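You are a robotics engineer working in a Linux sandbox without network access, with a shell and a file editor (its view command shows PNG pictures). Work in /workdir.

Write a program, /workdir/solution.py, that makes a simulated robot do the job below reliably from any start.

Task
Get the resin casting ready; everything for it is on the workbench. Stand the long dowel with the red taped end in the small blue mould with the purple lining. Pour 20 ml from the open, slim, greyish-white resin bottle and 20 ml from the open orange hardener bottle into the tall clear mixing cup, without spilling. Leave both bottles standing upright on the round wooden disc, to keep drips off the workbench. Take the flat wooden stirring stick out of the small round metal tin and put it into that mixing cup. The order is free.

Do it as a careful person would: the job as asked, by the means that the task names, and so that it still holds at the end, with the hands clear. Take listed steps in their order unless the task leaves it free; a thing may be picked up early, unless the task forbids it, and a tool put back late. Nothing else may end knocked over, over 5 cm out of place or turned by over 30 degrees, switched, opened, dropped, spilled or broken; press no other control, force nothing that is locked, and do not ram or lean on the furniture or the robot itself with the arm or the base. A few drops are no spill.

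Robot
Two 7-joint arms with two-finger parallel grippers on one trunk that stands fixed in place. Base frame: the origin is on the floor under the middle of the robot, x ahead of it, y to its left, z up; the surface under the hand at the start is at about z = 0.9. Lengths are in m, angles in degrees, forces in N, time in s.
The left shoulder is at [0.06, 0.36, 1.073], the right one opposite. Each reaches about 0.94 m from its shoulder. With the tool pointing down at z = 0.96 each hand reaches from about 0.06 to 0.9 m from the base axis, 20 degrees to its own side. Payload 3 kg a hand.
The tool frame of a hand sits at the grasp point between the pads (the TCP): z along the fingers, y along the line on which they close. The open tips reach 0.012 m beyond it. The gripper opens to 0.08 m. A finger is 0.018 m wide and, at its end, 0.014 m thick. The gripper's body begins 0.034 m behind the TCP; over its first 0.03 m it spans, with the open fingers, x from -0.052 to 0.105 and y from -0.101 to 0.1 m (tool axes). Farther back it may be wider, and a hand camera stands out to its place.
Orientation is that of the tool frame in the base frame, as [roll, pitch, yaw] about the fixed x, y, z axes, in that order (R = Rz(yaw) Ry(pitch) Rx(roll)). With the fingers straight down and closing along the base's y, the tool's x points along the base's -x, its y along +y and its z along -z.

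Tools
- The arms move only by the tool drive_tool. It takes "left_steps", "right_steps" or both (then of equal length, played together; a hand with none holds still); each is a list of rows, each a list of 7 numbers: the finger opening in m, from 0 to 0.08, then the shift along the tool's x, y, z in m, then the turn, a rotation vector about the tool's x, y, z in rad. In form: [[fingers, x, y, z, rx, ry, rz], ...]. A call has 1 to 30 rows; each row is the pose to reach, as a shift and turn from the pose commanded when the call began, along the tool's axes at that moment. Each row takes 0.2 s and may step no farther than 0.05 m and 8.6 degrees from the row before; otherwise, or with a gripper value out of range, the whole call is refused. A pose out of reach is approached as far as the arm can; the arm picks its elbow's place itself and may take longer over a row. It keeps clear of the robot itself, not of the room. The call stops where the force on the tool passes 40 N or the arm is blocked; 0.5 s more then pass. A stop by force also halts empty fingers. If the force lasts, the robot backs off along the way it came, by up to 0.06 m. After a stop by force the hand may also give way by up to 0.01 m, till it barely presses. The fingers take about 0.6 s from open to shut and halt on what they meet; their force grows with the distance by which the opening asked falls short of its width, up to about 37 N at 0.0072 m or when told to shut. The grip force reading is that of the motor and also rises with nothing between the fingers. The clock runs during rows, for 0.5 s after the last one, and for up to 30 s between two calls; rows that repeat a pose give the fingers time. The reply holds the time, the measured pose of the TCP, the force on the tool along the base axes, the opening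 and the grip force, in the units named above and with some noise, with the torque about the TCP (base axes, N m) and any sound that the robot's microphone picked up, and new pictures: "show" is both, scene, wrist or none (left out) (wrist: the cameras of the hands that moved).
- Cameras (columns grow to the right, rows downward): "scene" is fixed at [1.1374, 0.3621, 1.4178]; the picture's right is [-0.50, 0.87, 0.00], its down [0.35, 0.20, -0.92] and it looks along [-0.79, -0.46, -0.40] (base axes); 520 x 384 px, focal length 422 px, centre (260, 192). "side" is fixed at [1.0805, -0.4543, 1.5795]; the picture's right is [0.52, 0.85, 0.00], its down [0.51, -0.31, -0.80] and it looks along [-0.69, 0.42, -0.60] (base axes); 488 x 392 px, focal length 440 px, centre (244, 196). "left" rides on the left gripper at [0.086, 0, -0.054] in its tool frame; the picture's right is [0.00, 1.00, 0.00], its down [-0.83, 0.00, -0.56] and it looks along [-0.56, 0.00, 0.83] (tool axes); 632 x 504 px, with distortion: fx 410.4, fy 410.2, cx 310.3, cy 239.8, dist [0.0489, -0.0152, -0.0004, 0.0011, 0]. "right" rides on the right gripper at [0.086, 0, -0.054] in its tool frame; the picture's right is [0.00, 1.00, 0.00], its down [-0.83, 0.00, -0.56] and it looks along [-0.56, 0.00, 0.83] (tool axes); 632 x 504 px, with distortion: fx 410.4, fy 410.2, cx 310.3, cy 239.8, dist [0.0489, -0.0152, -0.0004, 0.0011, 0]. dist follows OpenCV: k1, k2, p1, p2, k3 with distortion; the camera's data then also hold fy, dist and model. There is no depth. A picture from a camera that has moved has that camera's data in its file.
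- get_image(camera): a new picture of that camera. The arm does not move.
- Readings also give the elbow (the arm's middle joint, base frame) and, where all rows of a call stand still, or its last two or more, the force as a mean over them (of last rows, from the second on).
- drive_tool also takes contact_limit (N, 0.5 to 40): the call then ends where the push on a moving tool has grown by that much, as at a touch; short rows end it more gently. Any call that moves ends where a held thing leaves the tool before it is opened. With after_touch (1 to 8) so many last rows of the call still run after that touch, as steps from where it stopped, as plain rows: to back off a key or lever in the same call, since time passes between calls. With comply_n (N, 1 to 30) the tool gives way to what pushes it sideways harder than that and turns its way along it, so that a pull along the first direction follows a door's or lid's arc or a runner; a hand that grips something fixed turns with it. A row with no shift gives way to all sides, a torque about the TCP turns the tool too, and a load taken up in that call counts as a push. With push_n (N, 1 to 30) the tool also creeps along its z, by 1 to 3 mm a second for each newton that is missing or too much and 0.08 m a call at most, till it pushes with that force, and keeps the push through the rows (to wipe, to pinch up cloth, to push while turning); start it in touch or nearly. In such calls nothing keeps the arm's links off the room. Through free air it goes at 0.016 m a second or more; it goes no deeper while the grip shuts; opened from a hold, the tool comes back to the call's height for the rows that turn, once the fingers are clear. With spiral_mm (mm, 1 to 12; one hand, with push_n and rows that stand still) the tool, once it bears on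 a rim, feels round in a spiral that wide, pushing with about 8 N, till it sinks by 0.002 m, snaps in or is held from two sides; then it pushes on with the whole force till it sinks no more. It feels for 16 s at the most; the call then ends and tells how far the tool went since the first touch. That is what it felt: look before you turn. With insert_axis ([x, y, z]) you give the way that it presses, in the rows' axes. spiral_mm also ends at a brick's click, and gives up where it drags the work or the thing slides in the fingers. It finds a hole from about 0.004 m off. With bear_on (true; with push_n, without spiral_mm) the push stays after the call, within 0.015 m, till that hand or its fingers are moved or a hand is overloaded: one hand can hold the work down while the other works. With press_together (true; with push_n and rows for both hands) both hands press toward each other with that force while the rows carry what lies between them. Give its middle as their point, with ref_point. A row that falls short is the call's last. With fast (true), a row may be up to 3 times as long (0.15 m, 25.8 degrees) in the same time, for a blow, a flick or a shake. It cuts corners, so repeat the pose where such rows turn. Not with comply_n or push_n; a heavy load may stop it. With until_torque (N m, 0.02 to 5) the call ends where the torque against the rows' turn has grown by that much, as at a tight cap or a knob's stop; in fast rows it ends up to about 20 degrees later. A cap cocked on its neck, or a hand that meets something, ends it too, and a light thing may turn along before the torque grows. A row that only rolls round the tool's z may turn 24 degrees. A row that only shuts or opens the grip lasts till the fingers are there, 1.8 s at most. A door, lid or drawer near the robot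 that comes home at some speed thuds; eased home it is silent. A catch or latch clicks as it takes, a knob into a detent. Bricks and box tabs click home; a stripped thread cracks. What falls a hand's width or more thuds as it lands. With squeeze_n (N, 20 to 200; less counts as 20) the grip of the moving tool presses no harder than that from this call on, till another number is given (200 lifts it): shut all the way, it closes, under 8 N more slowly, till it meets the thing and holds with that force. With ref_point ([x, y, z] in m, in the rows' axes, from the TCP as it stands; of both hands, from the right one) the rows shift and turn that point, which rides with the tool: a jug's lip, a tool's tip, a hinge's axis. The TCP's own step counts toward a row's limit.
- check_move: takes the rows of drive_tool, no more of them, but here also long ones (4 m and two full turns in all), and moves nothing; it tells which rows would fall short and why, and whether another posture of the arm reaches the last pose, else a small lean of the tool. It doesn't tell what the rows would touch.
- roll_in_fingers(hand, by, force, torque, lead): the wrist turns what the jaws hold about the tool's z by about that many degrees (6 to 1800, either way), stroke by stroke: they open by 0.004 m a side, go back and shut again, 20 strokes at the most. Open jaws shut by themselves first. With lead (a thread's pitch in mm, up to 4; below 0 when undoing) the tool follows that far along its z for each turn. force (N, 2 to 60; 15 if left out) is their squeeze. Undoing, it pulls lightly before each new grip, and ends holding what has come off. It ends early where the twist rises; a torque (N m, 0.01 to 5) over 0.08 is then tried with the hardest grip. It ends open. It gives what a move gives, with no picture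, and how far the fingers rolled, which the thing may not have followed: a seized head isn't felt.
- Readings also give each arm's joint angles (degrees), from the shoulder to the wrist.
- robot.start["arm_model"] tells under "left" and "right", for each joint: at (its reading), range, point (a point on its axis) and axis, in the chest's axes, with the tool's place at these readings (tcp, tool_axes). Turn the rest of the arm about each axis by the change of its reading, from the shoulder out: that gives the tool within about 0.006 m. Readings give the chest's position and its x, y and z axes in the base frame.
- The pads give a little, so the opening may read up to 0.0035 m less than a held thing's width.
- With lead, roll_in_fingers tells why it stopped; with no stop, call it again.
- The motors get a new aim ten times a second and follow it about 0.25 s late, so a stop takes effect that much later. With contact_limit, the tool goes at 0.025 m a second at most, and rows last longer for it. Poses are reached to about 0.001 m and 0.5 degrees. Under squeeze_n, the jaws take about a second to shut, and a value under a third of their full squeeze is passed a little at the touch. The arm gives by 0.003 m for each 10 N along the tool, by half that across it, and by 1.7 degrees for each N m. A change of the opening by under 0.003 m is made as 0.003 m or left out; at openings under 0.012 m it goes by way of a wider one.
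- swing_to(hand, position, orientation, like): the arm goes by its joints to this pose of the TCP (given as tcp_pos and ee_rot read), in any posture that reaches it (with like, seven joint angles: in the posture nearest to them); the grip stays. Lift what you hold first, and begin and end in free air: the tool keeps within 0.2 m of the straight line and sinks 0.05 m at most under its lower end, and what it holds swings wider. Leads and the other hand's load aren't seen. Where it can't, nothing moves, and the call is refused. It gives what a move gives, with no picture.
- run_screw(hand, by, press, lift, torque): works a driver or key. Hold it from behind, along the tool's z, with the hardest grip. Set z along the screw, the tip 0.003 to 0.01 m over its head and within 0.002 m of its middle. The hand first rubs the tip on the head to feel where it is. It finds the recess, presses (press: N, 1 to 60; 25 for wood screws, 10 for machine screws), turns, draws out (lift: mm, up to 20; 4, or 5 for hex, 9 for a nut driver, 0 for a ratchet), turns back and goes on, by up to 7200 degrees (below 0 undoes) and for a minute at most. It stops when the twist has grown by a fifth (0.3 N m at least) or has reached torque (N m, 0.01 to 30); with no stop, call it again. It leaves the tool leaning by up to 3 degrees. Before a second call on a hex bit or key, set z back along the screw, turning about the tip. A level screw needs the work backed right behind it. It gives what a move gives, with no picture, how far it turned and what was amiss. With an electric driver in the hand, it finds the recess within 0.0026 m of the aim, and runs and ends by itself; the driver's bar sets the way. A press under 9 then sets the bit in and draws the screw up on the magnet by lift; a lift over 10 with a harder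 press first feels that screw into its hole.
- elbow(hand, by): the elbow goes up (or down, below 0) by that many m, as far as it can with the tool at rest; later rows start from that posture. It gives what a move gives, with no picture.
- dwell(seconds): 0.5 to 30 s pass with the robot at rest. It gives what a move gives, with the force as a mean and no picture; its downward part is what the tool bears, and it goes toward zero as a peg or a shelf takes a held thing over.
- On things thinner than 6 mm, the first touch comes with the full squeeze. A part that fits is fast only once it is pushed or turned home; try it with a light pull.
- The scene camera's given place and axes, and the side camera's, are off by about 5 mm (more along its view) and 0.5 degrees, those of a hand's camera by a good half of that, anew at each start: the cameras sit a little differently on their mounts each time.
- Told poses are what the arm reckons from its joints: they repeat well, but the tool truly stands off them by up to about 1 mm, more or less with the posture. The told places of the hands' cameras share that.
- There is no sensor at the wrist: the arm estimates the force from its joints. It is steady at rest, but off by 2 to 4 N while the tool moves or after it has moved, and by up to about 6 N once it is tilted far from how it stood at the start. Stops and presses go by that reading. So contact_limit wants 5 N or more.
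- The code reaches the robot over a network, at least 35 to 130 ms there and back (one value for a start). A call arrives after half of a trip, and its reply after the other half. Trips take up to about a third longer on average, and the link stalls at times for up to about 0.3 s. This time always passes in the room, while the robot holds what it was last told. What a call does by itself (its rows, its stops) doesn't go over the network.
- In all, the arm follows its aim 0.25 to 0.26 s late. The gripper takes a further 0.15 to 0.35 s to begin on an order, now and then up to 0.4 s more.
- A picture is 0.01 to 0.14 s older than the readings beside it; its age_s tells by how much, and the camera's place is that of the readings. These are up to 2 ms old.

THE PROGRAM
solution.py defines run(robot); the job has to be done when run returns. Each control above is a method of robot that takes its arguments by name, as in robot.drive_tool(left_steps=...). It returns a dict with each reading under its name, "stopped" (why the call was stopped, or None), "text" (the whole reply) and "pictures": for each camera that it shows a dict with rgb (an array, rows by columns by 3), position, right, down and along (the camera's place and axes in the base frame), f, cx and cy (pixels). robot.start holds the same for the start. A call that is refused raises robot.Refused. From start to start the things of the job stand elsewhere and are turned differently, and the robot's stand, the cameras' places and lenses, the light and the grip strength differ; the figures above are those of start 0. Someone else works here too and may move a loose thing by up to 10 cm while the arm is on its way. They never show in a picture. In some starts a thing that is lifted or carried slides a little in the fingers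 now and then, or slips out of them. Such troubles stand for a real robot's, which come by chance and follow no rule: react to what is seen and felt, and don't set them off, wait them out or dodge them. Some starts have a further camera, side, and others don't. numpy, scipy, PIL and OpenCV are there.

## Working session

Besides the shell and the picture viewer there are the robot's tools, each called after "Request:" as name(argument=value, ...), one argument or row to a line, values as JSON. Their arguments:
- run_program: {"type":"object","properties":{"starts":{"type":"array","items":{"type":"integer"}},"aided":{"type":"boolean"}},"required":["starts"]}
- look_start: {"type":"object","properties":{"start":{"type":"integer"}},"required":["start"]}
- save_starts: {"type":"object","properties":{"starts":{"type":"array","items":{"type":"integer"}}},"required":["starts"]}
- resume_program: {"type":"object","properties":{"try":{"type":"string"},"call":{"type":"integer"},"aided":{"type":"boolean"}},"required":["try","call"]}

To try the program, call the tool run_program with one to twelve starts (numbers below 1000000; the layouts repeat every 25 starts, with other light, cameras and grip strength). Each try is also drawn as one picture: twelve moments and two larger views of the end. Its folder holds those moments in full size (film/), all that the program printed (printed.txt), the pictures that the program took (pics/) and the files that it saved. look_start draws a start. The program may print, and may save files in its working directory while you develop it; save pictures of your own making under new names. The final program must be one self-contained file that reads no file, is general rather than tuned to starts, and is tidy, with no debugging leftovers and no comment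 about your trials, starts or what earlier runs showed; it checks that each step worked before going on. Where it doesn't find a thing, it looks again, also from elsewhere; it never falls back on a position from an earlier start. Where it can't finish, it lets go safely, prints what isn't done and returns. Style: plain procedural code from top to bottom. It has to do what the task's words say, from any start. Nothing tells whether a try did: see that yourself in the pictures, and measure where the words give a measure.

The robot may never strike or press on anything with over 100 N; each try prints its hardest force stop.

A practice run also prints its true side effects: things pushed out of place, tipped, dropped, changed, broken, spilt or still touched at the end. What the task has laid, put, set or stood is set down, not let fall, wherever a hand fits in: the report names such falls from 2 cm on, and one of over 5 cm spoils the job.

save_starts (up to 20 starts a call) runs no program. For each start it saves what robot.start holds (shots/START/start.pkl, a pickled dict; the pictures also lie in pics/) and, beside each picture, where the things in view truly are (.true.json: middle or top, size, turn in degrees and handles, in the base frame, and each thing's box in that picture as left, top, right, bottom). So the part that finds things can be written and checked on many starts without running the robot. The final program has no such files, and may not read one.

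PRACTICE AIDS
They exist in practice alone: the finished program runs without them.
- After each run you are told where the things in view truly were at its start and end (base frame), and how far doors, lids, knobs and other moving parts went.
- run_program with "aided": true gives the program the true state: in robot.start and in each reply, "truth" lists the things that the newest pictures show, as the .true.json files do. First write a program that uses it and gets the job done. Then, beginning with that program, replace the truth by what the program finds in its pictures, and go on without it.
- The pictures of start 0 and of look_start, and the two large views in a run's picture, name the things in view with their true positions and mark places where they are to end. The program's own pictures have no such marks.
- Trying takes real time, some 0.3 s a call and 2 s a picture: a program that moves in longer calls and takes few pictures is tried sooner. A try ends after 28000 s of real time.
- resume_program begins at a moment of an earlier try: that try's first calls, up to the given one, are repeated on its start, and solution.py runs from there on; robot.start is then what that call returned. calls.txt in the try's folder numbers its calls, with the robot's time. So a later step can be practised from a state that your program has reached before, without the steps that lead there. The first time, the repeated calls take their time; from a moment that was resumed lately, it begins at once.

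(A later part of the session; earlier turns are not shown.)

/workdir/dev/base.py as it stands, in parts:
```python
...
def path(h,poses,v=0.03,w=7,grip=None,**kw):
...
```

```bash
cd /workdir; cat src/p6_pour.py
```

```text
# ---------------------------------------------------------------- the bottles

# The tool's pose in a bottle's axes: from behind and above, with the camera underneath, facing the bottle.
BOTTLE_GRIP = frame([-0.001, 0, 0.089], aim(0, 55))
CARRY = BENCH + 0.165
BORE = 0.02
DOSE = 20e-6 / (np.pi * BORE ** 2)
LEVELS = np.arange(0.02, 0.082, 0.0002)

# A bottle tilted by 82 degrees keeps about this level, and each further degree takes so much off it.
KEPT, KEPT_PER_DEGREE = 0.0605, 0.00335


def standing(foot, azimuth):
    return frame(foot, turn(UP, azimuth))


def backed_off(pose):
    """A pose that holds a standing bottle, drawn back till the fingers are clear of it."""
    return shifted(pose, 0.025 * UP - 0.055 * unit(pose[:3, 2] * [1, 1, 0]))


def grab_paths(foot):
    paths = {}
    for azimuth in range(-60, 196, 15):
        grasp = standing(foot, azimuth) @ BOTTLE_GRIP
        far = shifted(grasp, 0.1 * UP - 0.11 * heading(azimuth))
        paths[azimuth] = [raised(far, HOVER), far, backed_off(grasp), grasp, shifted(grasp, (CARRY - foot[2]) * UP)]
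    return paths


def pouring(cup, way, tilt):
    """A bottle's pose at some tilt, with its lip over the cup and its body clear of the rim.

    way gives the azimuth toward which it tilts and how far it is spun about its own axis."""
    azimuth, spin = way
    sin, cos = np.sin(np.radians(tilt)), np.cos(np.radians(tilt))
    neck, length = BOTTLE[-1]
    bulge = BOTTLE[1, 0] - neck
    to_rim = min(length, (CUP_RADIUS + 0.01 + bulge * cos) / max(sin, 0.01))
    lip = cup - 0.008 * heading(azimuth) + (CUP_HEIGHT + 0.021 + bulge * sin + to_rim * max(cos, 0)) * UP
    axes = turn(UP, azimuth) @ turn([0, 1, 0], tilt)
    return frame(lip - axes @ [neck, 0, length], axes @ turn(UP, spin))


def pour_paths(start, grip, cup):
    paths = {}
    for way in product(range(30, 161, 10), (-35, -20, 0, 25)):
        poses = [pouring(cup, way, tilt) @ grip for tilt in (0, 30, 45, 60, 98)]
        paths[way] = [start, raised(poses[0], start[2, 3]), *poses]
    return paths


def place_paths(start, grip, disc, alone):
    """Ways to stand a bottle on the disc; the first one goes to the far side, to leave room for the second."""
    paths = {}
    for azimuth in range(0, 196, 15):
        for aside in [0] if alone else range(0, 360, 45):
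            down = standing(disc + DISC_HEIGHT * UP + 0.048 * heading(azimuth + aside), azimuth) @ grip
            paths[azimuth, aside] = [start, raised(down, start[2, 3]), down, backed_off(down), raised(backed_off(down), HOVER)]
    return paths


def wall_points(radius, angles, heights):
    """Points of a bottle's wall in its own axes; the angles count from the side that faces the camera."""
    angle, height = np.meshgrid(np.radians(angles), heights)
    return np.stack([-radius * np.cos(angle), radius * np.sin(angle), height], -1)


def print_azimuth(name, views, foot):
    """The azimuth toward which one of the two printed panels of a standing bottle faces; the other is opposite."""
    wall = wall_points(BOTTLE[1, 0], np.arange(0, 360, 5), np.arange(0.036, 0.086, 0.002))
    out, total = unit(wall[0] * [1, 1, 0]), 0
    for view in views:
        pixels, blue = project(view, foot + wall), view['log'][..., 2]
        seen = (out @ unit((view['eye'] - foot) * [1, 1, 0]) > 0.55) & (sample(view['free'], pixels).min(0) > 0.99)
        if seen.sum() > 4:
            ink = blur(np.abs(blue - blur(blue, 2)), 1) if name == 'resin' else -view['yellow']
            inked = np.median(sample(ink, pixels), 0)[seen]
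            total += (inked - inked.mean()) @ (out[seen] @ [1, 1j, 0]) ** 2
    return np.degrees(np.angle(total)) / 2


def unprinted(name, view):
    """A mask of the pixels that show neither the print of that bottle's label nor a glint."""
    blue = view['log'][..., 2]
    if name == 'resin':
        marked = cv2.morphologyEx(blue, cv2.MORPH_BLACKHAT, np.ones((15, 15))) > 0.15
        marked |= cv2.morphologyEx(blue, cv2.MORPH_TOPHAT, np.ones((1, 41))) > 0.3
    else:
        marked = cv2.morphologyEx(blue, cv2.MORPH_TOPHAT, np.ones((13, 13))) > 0.22
    return 1 - cv2.dilate(marked.astype(np.float32), np.ones((3, 3)))


def rise(view, image, mask, angles, depth):
    """For each level, from -1 to 1: how the image rises across it, along an arc of the liquid's edge."""
    pixels = project(view, wall_points(BORE, angles, LEVELS))
    seen = (sample(mask, pixels) > 0.99).astype(float)
    offsets = np.arange(-60, 61) * (LEVELS[1] - LEVELS[0])
    means, shares = [], []
    for sign in (1, -1):
        band = np.exp(-0.5 * (offsets / depth) ** 2) * (sign * offsets > 0)
        shares.append(ndimage.correlate1d(seen, band / band.sum(), axis=0))
        means.append(ndimage.correlate1d(seen * sample(image, pixels), band / band.sum(), axis=0) / (shares[-1] + 1e-6))
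    weight = above(np.minimum(*shares), 0.3, 1)
    return (np.tanh(means[0] - means[1]) * weight).sum(1) / (weight.sum(1) + 5)


def level_evidence(name, view):
    """For each level, how much the near and the far edge of the liquid's surface show there."""
    red, yellow, light, mask = view['red'], view['yellow'], view['light'], unprinted(name, view)
    near, far = np.linspace(-72, 72, 90), np.linspace(100, 260, 90)
    if name == 'resin':
        edges = [((red - yellow) / 0.03, near, 0.0008), ((light + 2 * red) / 0.06, far, 0.0008)]
    else:
        edges = [((-red - 0.5 * yellow) / 0.13, near, 0.0008), ((yellow - 0.3 * red) / 0.13, far, 0.0008),
                 (-red / 0.5, near, 0.004)]
    return ndimage.gaussian_filter1d(sum(rise(view, image, mask, angles, depth) for image, angles, depth in edges), 2)


def slide_between(before, view, level):
    """The pose that a held bottle has slid to between two views given in its axes, or None if it has stayed.

    The bottle's print and outline are followed from one view to the other; a roll about its axis is left out."""
    heights = np.arange(-0.002, 0.1, 0.0008)
    angles = np.degrees(np.arcsin(np.linspace(-0.97, 0.97, 43)))
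    wall = wall_points(BOTTLE[1, 0], angles, heights[np.abs(heights - level + 0.005) > 0.01]).reshape(-1, 3)
    patterns, layers = [sample(layer, project(before, wall)) for layer in edge_layers(before)], edge_layers(view)
    pivot, usual = BOTTLE_GRIP[2, 3] * UP, np.array([0.003, 0.001, 0.004, 6, 3, 1])

    def shown(layer, changes, points=wall):
        return sample(layer, project(view, [carried(pose, points) for pose in slides(pivot, changes)]))

    tries = variants(np.zeros(6), (0.004, 0, 0.018, 10, 12, 0), (3, 1, 25, 5, 7, 1))
    rough = likeness(shown(layers[0], tries, wall[::5]), patterns[0][::5]) - 0.03 * np.linalg.norm(tries / usual, axis=1)
    fits = [np.zeros(6)]
    for x in [np.zeros(6), *[tries[np.argmax(rough + (tries[:, 3] == roll))] for roll in np.unique(tries[:, 3])]]:
        for layer, pattern in 2 * [(layers[0], patterns[0])] + 3 * [(layers[1], patterns[1])] + 4 * [(layers[2], patterns[2])]:
            found = shown(layer, np.vstack([x, x + 0.05 * np.diag(usual), x - 0.05 * np.diag(usual)])) / pattern.std()
            slopes, error = (found[1:7] - found[7:]) / 0.1, found[0] - pattern / pattern.std()
            weighted = slopes / (1 + 2 * error ** 2)
            x = x - usual * np.linalg.solve(weighted @ slopes.T + 70 * np.eye(6), weighted @ error + 70 * x / usual)
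        fits.append(x)
    match = likeness(shown(layers[2], np.array(fits)), patterns[2])
    best = fits[np.argmax(match)] * [1, 1, 1, 0, 1, 1]
    #DEV
    note(None, 'match', (fits[np.argmax(match)] * [1000, 1000, 1000, 1, 1, 1]).round(1).tolist(), match[0].round(2), match.max().round(2))
    #END
    return slides(pivot, best[None])[0] if match.max() > match[0] + 0.08 else None


def bottle_pose(job, hold):
    return tool_pose(job, 'right') @ np.linalg.inv(hold.grip)


def bottle_load(hold):
    """Points on a held bottle and on the fingers, in the tool's axes."""
    return np.vstack([carried(np.linalg.inv(hold.grip), column(np.zeros(3), BOTTLE[1, 0], BOTTLE[-1, 1])), fingers(0.08)])


def upright(job, hold):
    """The tool's pose that holds the bottle upright at carrying height, where it is."""
    pose = bottle_pose(job, hold)
    return standing(at_height(pose[:3, 3], CARRY), bearing(pose[:3, 1]) - 90) @ hold.grip


def check_grip(job, name):
    if not BOTTLE[1, 0] - 0.003 < 0.5 * finger_gap(job, 'right') < BOTTLE[1, 0] + 0.001:
        raise Trouble(f'the fingers are not round the body of the {name} bottle')


def look_at_held(job, hold):
    """A new view, the same in the held bottle's axes, and the pose that the bottle has slid to, if it has."""
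    check_grip(job, hold.name)
    view = look(job, 'right')
    close = {**view, 'eye': hold.view['eye'], 'axes': hold.view['axes']}
    return view, close, slide_between(hold.view, close, hold.level)


def check_hold(job, hold):
    """Look at the upright held bottle and note any slide; returns whether it slid, and the view of what lies round it."""
    view, close, moved = look_at_held(job, hold)
    if moved is not None:
        back = np.linalg.inv(moved)
        hold.grip, close['eye'], close['axes'] = back @ hold.grip, carried(back, close['eye']), back[:3, :3] @ close['axes']
    #DEV
    note(job, 'hold', None if moved is None else (moved[:3, 3] * 1000).round(1), 'error', dev_held(job, hold.name, bottle_pose(job, hold)))
    #END
    hold.view = close
    hide(view, carried(bottle_pose(job, hold), column(-0.003 * UP, 0.023, 0.1)))
    return moved is not None, view


def read_level(hold, goal):
    """The level in the held bottle, or None where it doesn't show clearly; a goal narrows down where it may be."""
    low, high = (2.2 * DOSE, 1) if goal is None else (goal - 0.5 * DOSE, goal + 1.2 * DOSE)
    evidence = level_evidence(hold.name, hold.view) * (LEVELS > low) * (LEVELS < high)
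    level = LEVELS[np.argmax(evidence)]
    rival = evidence[np.abs(LEVELS - level) > 0.0025].max()
    #DEV
    note(None, 'level', round(level * 1000, 1), 'score', round(evidence.max(), 2), 'rival', round(rival, 2))
    #END
    return level if evidence.max() > max(0.4, 1.6 * rival) else None


def take_bottle(job, name, foot):
    """Grip a standing bottle, with its print turned aside if that can be; returns the hold and the path of the lift."""
    paths, printed = grab_paths(foot), print_azimuth(name, job.views, foot)
    found = [(merit * (1.15 - above(abs(heading(azimuth) @ heading(printed)), 0.35, 0.95)), azimuth, joints)
             for merit, azimuth, joints in options(job, 'right', paths, obstacles_round(job, 'cup'), fingers(0.08))]
    azimuth, joints = best_untried(job, found, f'take the {name}')
    #DEV
    note(job, 'print', round(printed), 'grab', azimuth, 'off', round(abs((azimuth - printed + 90) % 180 - 90)))
    #END
    hover, far, near, grasp, lifted = paths[azimuth]
    swing_to(job, 'right', hover, joints)
    for pose, leeway in ((far, 0.02), (near, 0.011)):
        move(job, 'right', pose)
        #DEV
        dev_tag(job, name + ' near')
        #END
        seen, score = find(name, [look(job, 'right')], around(foot, 0.03), foot[2])
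        #DEV
        note(job, 'near', name, round(score, 2), ((seen - foot) * 1000).round(1), dev_error(job, name, seen))
        #END
        if score < 0.35 or abs((seen - foot) @ heading(azimuth)) > leeway or abs((seen - foot) @ heading(azimuth + 90)) > 0.008:
            raise Trouble(f'the {name} bottle is no longer where it was')
    move(job, 'right', grasp, pace=0.015)
    set_fingers(job, 'right', 0)
    check_grip(job, name)
    #DEV
    dev_tag(job, name + ' shut')
    #END
    hold = SimpleNamespace(name=name, grip=BOTTLE_GRIP, doubts=0, view=look(job, 'right'))
    back = np.linalg.inv(bottle_pose(job, hold))
    hold.view['eye'], hold.view['axes'] = carried(back, hold.view['eye']), back[:3, :3] @ hold.view['axes']
    hold.level = LEVELS[np.argmax(level_evidence(name, hold.view))]
    return hold, [grasp, lifted]


def bring_over_cup(job, hold):
    """Hold the bottle upright over the cup, placed for pouring; returns the way of pouring."""
    move(job, 'right', upright(job, hold), pace=0.02)
    paths = pour_paths(tool_pose(job, 'right'), hold.grip, locate(job, 'cup'))
    way = choose(job, 'right', paths, obstacles_round(job, 'cup'), bottle_load(hold), f'pour the {hold.name}')
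    move(job, 'right', *paths[way][1:3], pace=0.03)
    return way


def dip(job, hold, cup, way, tilt):
    """Tilt the bottle over the cup, let it run and right it again; returns the tilt reached, or None if it was stopped.

    Just before it begins to run, the dip is broken off if the bottle seems to have slid in the fingers."""
    def tilt_through(*tilts):
        path = [tool_pose(job, 'right'), *[pouring(cup, way, t) @ hold.grip for t in tilts]]
        return play(job, 'right', in_steps(path, 0.045, 8.3))

    stopped = tilt_through(*np.arange(0, tilt - 10, 7), tilt - 9, tilt - 6, tilt - 4, tilt - 4)
    #DEV
    dev_tag(job, hold.name + ' tilted')
    #END
    moved = None if stopped or hold.doubts > 2 else look_at_held(job, hold)[2]
    if moved is not None and max(np.divide(gap(moved, np.eye(4)), (0.002, 0.6))) > 1:
        hold.doubts += 1
    elif not stopped:
        stopped = tilt_through(tilt - 2.5, tilt - 1, tilt, tilt)
        job.now = job.robot.dwell(seconds=0.5 if stopped else 4)
    reached = np.degrees(np.arccos(min(bottle_pose(job, hold)[2, 2], 1)))
    #DEV
    note(job, 'dip', round(tilt, 1), round(reached, 1), stopped)
    #END
    move(job, 'right', *[pouring(cup, way, t) @ hold.grip for t in np.linspace(max(reached - 5, 0), 0, 12)], swing=8.3)
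    job.now = job.robot.dwell(seconds=1)
    return None if stopped else reached


def pour(job, hold):
    """Pour the dose into the cup in a few dips, each one aimed by how far the level fell in the one before."""
    kept, gauged, tilt, way, unclear = KEPT, False, None, None, 0
    for _ in range(24):
        if way is None:
            way, kept, gauged, tilt = bring_over_cup(job, hold), min(kept - 0.001, KEPT), False, None
        cup = locate(job, 'cup')
        #DEV
        dev_tag(job, hold.name + ' level')
        #END
        slid, view = check_hold(job, hold)
        seen, score = find('cup', [view], around(cup, 0.03))
        #DEV
        note(job, 'cup', round(score, 2), dev_error(job, 'cup', seen))
        #END
        gone = score < 0.7 * SURE['cup']
        if gone:
            move(job, 'right', shifted(upright(job, hold), 0.08 * UP), pace=0.02)
            seen, _ = watch(job, 'left', 'cup', cup)
        if gone or slid or apart(seen, cup) > 0.006:
            relocate(job, 'cup', seen)
            way, kept = None, kept - 0.002 * slid
            continue
        level = read_level(hold, job.goal.get(hold.name))
        if level is None:
            way, unclear = None, unclear + 1
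            if unclear > 2:
                break
            continue
        if tilt is not None:
            least, gauged = level + KEPT_PER_DEGREE * (tilt - 82), hold.level - level > 0.0005
            kept = least if gauged else max(kept, least + 0.0008)
        hold.level = level
        rest = level - job.goal.setdefault(hold.name, level - DOSE)
        if rest < 0.0009:
            job.poured[hold.name] = 20 * (1 - rest / DOSE)
            return
        fall = min(0.8 * (rest - 0.001), DOSE if gauged else 0.007)
        wanted = 82 + (kept - level + fall) / KEPT_PER_DEGREE
        if wanted > 98:
            break
        tilt = dip(job, hold, cup, way, wanted)
        if tilt is None:
            way = None
    raise Trouble(f'the {hold.name} could not be measured out')


def stand_on_disc(job, hold, alone):
    """Set the held bottle down on the disc and draw the hand back."""
    for _ in range(4):
        move(job, 'right', upright(job, hold), pace=0.02)
        disc = locate(job, 'disc')
        paths = place_paths(tool_pose(job, 'right'), hold.grip, disc, alone)
        key = choose(job, 'right', paths, obstacles_round(job, 'cup'), bottle_load(hold), f'stand the {hold.name} on the disc')
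        _, over, down, _, clear = paths[key]
        move(job, 'right', over, shifted(down, 0.035 * UP), pace=0.03)
        #DEV
        dev_tag(job, hold.name + ' over disc')
        #END
        slid, view = check_hold(job, hold)
        score = find_ring('disc', [view], around(disc, 0.005), 0.2)[1]
        #DEV
        note(job, 'disc', round(score, 2), dev_error(job, 'disc', disc))
        #END
        if score < 0.25:
            move(job, 'right', shifted(over, 0.08 * UP), pace=0.02)
            seen, _ = watch(job, 'left', 'disc', disc)
            if apart(seen, disc) > 0.015:
                relocate(job, 'disc', seen)
                continue
            move(job, 'right', shifted(down, 0.035 * UP), pace=0.03)
        if not slid and touch(job, 'right', shifted(down, -0.008 * UP)):
            set_fingers(job, 'right', 0.08)
            move(job, 'right', backed_off(tool_pose(job, 'right')), pace=0.015)
            move(job, 'right', clear)
            return
    raise Trouble(f'the {hold.name} bottle found no footing on the disc')


def on_disc(job, name):
    """The foot of a bottle if it stands upright on the disc, else None."""
    disc = locate(job, 'disc')
    foot, score = find(name, job.views, around(disc, DISC_RADIUS), BENCH + DISC_HEIGHT)
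    #DEV
    note(job, 'on disc', name, round(score, 2), round(apart(foot, disc), 3))
    #END
    return foot if score > 0.6 * SURE[name] and apart(foot, disc) < DISC_RADIUS - BOTTLE[1, 0] else None


def bottle_done(job, name):
    return name in job.poured and on_disc(job, name) is not None


def do_bottle(job, name):
    """Pour the dose from a bottle, unless that is done, and stand the bottle on the disc."""
    foot = on_disc(job, name)
    foot = locate(job, name) if foot is None else foot
    job.clutter = without(job.clutter, foot, 0.045)
    alone = all(on_disc(job, neighbour) is None for neighbour in ('resin', 'hardener') if neighbour != name)
    hold, lift = take_bottle(job, name, foot)
    try:
        move(job, 'right', lift[1], pace=0.02)
        try:
            if name not in job.poured:
                pour(job, hold)
        finally:
            if holds(job, 'right'):
                stand_on_disc(job, hold, alone)
    finally:
        if holds(job, 'right'):
            move(job, 'right', upright(job, hold), pace=0.02)
            put_back(job, 'right', [pose @ np.linalg.inv(BOTTLE_GRIP) @ hold.grip for pose in lift])
```

```bash
cd /workdir; cat src/p8_job.py; cat src/p1_base.py
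```

```text
# ---------------------------------------------------------------- the job

# Each step as (what it is, the check that it is done, the doing).
STEPS = [('pouring 20 ml of resin and standing its bottle on the disc',
          lambda job: bottle_done(job, 'resin'), lambda job: do_bottle(job, 'resin')),
         ('pouring 20 ml of hardener and standing its bottle on the disc',
          lambda job: bottle_done(job, 'hardener'), lambda job: do_bottle(job, 'hardener')),
         ('putting the stirring stick into the mixing cup', stick_done, do_stick),
         ('standing the dowel in the mould', dowel_done, do_dowel)]
TRIES = 6


def is_done(job, check):
    try:
        return check(job)
    except Trouble:
        return False


def work(job):
    """Survey the bench and take up the first step that isn't done, till none is left or none has a try left."""
    tries = Counter()
    while True:
        survey(job)
        job.undone = [step for step in STEPS if not is_done(job, step[1])]
        due = [step for step in job.undone if tries[step] < TRIES]
        if not due:
            return
        #DEV
        if job.now['clock'] > 2200 or job.setbacks > 8: return
        #END
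        step = min(due, key=lambda step: tries[step] // 3)
        tries[step] += 1
        try:
            step[2](job)
        except (Trouble, job.robot.Refused) as trouble:
            print(f'Setback in {step[0]}: {trouble}')
            job.setbacks += 1
        let_go(job)


def run(robot):
    #DEV
    robot = Spy(robot)
    #END
    job = SimpleNamespace(robot=robot, now=robot.start, arm={hand: arm_model(robot.start, hand) for hand in HANDS},
                          opening={hand: 0.08 for hand in HANDS}, mount={}, bench={}, seen={}, tried=Counter(),
                          setbacks=0, goal={}, poured={}, released=set(), undone=STEPS)
    #DEV
    return dev_run(job)
    #END
    try:
        work(job)
    except (Trouble, robot.Refused) as trouble:
        print(f'Stopping: {trouble}')
    for name, amount in job.poured.items():
        print(f'Poured {amount:.1f} ml of {name}.')
    for what, _, _ in job.undone:
        print(f'Not done: {what}.')
"""Get the resin casting ready.

Both hand cameras survey the workbench before each step, to find the things and to see what is done.
The right arm pours from each bottle, reading the amount off the level in the bottle, and stands it on the disc.
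Then the stirring stick goes into the mixing cup and the dowel into the mould, with the free hand looking on.
Lengths are in m, angles in degrees and volumes in ml, unless a name or a comment says otherwise.
"""
from collections import Counter
from itertools import product
from types import SimpleNamespace

import cv2
import numpy as np
from scipy import ndimage
from scipy.optimize import least_squares
from scipy.spatial import cKDTree
from scipy.spatial.transform import Rotation

BENCH = 0.9
BACK = -0.16  # no part of an arm may go farther back, where the shelf is
WORK_AREA = (0.15, 0.95, -0.7, 0.7)
CELL = 0.005
HOVER, SURVEY_HEIGHT = 1.2, 1.28
CAMERA = np.array([0.086, 0.0, -0.054])
UP = np.array([0.0, 0.0, 1.0])
NOTHING = np.zeros((0, 3))
HANDS = ('left', 'right')

# Sizes of the things. An outline lists (radius, height) of a round thing from its foot to its top.
BOTTLE = np.array([(0.019, 0.0), (0.021, 0.003), (0.021, 0.096), (0.0115, 0.105), (0.0115, 0.1195)])
CUP_RADIUS, CUP_HEIGHT = 0.0375, 0.0945
DISC_RADIUS, DISC_HEIGHT = 0.11, 0.018
TIN_RADIUS, TIN_HEIGHT = 0.027, 0.068
MOULD_RADIUS, MOULD_TOP = 0.024, 0.05
DOWEL_LENGTH, DOWEL_RADIUS, TAPE_LENGTH = 0.24, 0.0035, 0.05
STICK_LENGTH, STICK_WIDTH = 0.114, 0.01

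# The least score at which a thing counts as found.
SURE = {'cup': 0.6, 'disc': 0.45, 'tin': 0.35, 'mould': 0.25, 'resin': 0.6, 'hardener': 0.55,
        'stick': 0.5, 'dowel': 0.4, 'standing dowel': 0.6}

# Where the left hand takes its survey pictures, as (x, y, azimuth, pitch); the right hand mirrors it.
SURVEY = [(0.50, 0.45, 80, 90), (0.42, 0.52, 0, 110), (0.42, 0.32, 0, 110), (0.40, 0.10, 0, 110), (0.52, 0.05, 70, 90),
          (0.58, 0.05, 0, 90), (0.60, 0.25, 0, 90), (0.58, 0.45, 0, 90), (0.50, 0.45, -90, 90), (0.38, 0.63, -50, 90)]


# ---------------------------------------------------------------- geometry

def unit(v):
    v = np.asarray(v, float)
    return v / np.linalg.norm(v, axis=-1, keepdims=True)


def turn(axis, degrees):
    return cv2.Rodrigues(unit(axis) * np.radians(degrees))[0]


def rotvec(matrix):
    return Rotation.from_matrix(matrix).as_rotvec()


def heading(azimuth):
    return np.array([np.cos(np.radians(azimuth)), np.sin(np.radians(azimuth)), 0.0])


def bearing(v):
    return np.degrees(np.arctan2(v[1], v[0]))


def at_height(xy, z):
    return np.array([xy[0], xy[1], z])


def aim(azimuth, pitch):
    """Tool axes with the fingers along azimuth, pitch below the level; under 90 the camera is underneath."""
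    return turn(UP, azimuth) @ turn([0, 1, 0], pitch - 90) @ np.diag([-1.0, 1.0, -1.0])


def frame(position, axes):
    """A pose as a 4 x 4 matrix."""
    pose = np.eye(4)
    pose[:3, :3], pose[:3, 3] = axes, position
    return pose


def shifted(pose, by):
    return frame(pose[:3, 3] + by, pose[:3, :3])


def raised(pose, z):
    return frame(at_height(pose[:3, 3], z), pose[:3, :3])


def carried(pose, points):
    """Points given in a pose's own axes, in the axes in which that pose is given."""
    return np.asarray(points) @ pose[:3, :3].T + pose[:3, 3]


def gap(a, b):
    """The distance and the angle between two poses."""
    return np.linalg.norm(a[:3, 3] - b[:3, 3]), np.degrees(np.linalg.norm(rotvec(a[:3, :3].T @ b[:3, :3])))


def in_steps(path, length, angle):
    """The poses that lead from a path's first pose through the others, in steps of at most this length and angle."""
    poses = []
    for a, b in zip(path, path[1:]):
        count = max(1, int(np.ceil(max(np.divide(gap(a, b), (length, angle))) - 1e-6)))
        shift, spin = b[:3, 3] - a[:3, 3], rotvec(a[:3, :3].T @ b[:3, :3])
        poses += [frame(a[:3, 3] + k * shift, a[:3, :3] @ cv2.Rodrigues(k * spin)[0]) for k in np.arange(1, count + 1) / count]
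    return poses


def apart(a, b):
    """The distance between places as seen from above."""
    return np.linalg.norm((a - b)[..., :2], axis=-1)


def variants(middle, spans, counts):
    """All combinations of values that lie evenly within spans of the middle ones, as rows."""
    values = [np.linspace(m - s, m + s, n) for m, s, n in zip(middle, spans, counts)]
    return np.stack(np.meshgrid(*values), -1).reshape(-1, len(values))


def slides(pivot, changes):
    """Poses that shift a thing and turn it about a pivot; a change is a shift, then turns about z, y and x."""
    poses = np.tile(np.eye(4), (len(changes), 1, 1))
    poses[:, :3, :3] = Rotation.from_euler('zyx', changes[:, 3:], degrees=True).as_matrix()
    poses[:, :3, 3] = pivot + changes[:, :3] - poses[:, :3, :3] @ pivot
    return poses


def circle(centre, radius, count=72):
    a = np.linspace(0, 2 * np.pi, count, endpoint=False)
    return np.asarray(centre) + radius * np.stack([np.cos(a), np.sin(a), 0 * a], -1)
```

```bash
cd /workdir; ls runs/031_start3413/pics/*_right.png | sed 's/.*\///' | tr '\n' ' '; python3 - <<'E'
import cv2, numpy as np, glob, os
run='runs/031_start3413/pics/'
ids=[270,275,282,285,289,293,297,301,305,310,319,327,331,341,345,355,364,368,378,385,390,397,427,432]
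fs=sorted(glob.glob(run+'*_right.png'),key=lambda f:int(os.path.basename(f).split('_')[0]))
have={int(os.path.basename(f).split('_')[0]):f for f in fs}
ids=[i for i in sorted(have) if 268<=i<=435]
print(ids)
ims=[]
for i in ids[:36]:
    im=cv2.imread(have[i])[0:330,200:420].copy(); cv2.putText(im,str(i),(2,16),0,0.6,(0,255,255),2); ims.append(cv2.resize(im,(154,231)))
while len(ims)%9: ims.append(np.zeros_like(ims[0]))
cv2.imwrite('/tmp/m.png',np.vstack([np.hstack(ims[k:k+9]) for k in range(0,len(ims),9)]))
E
```

```text
000_right.png 047_right.png 051_right.png 054_right.png 058_right.png 062_right.png 065_right.png 069_right.png 072_right.png 076_right.png 079_right.png 086_right.png 089_right.png 094_right.png 100_right.png 105_right.png 110_right.png 113_right.png 121_right.png 124_right.png 132_right.png 136_right.png 140_right.png 147_right.png 150_right.png 157_right.png 161_right.png 168_right.png 172_right.png 228_right.png 232_right.png 235_right.png 238_right.png 241_right.png 244_right.png 248_right.png 251_right.png 254_right.png 257_right.png 263_right.png 266_right.png 270_right.png 275_right.png 279_right.png 285_right.png 289_right.png 293_right.png 297_right.png 301_right.png 305_right.png 310_right.png 313_right.png 319_right.png 323_right.png 327_right.png 331_right.png 334_right.png 341_right.png 345_right.png 348_right.png 355_right.png 358_right.png 364_right.png 368_right.png 372_right.png 378_right.png 381_right.png 385_right.png 390_right.png 397_right.png 405_right.png 412_right.png 420_right.png 427_right.png 432_right.png 477_right.png 480_right.png 483_right.png 486_right.png 489_right.png 492_right.png 496_right.png 499_right.png 502_right.png 505_right.png 510_right.png 513_right.png 517_right.png 523_right.png 527_right.png 531_right.png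 575_right.png 578_right.png 582_right.png 585_right.png 588_right.png 591_right.png 594_right.png 597_right.png 600_right.png 603_right.png 661_right.png 664_right.png 667_right.png 670_right.png 673_right.png 676_right.png 679_right.png 683_right.png 686_right.png 689_right.png 705_right.png 751_right.png 754_right.png 757_right.png 760_right.png 763_right.png 766_right.png 769_right.png 772_right.png 775_right.png 778_right.png [270, 275, 279, 285, 289, 293, 297, 301, 305, 310, 313, 319, 323, 327, 331, 334, 341, 345, 348, 355, 358, 364, 368, 372, 378, 381, 385, 390, 397, 405, 412, 420, 427, 432]
```

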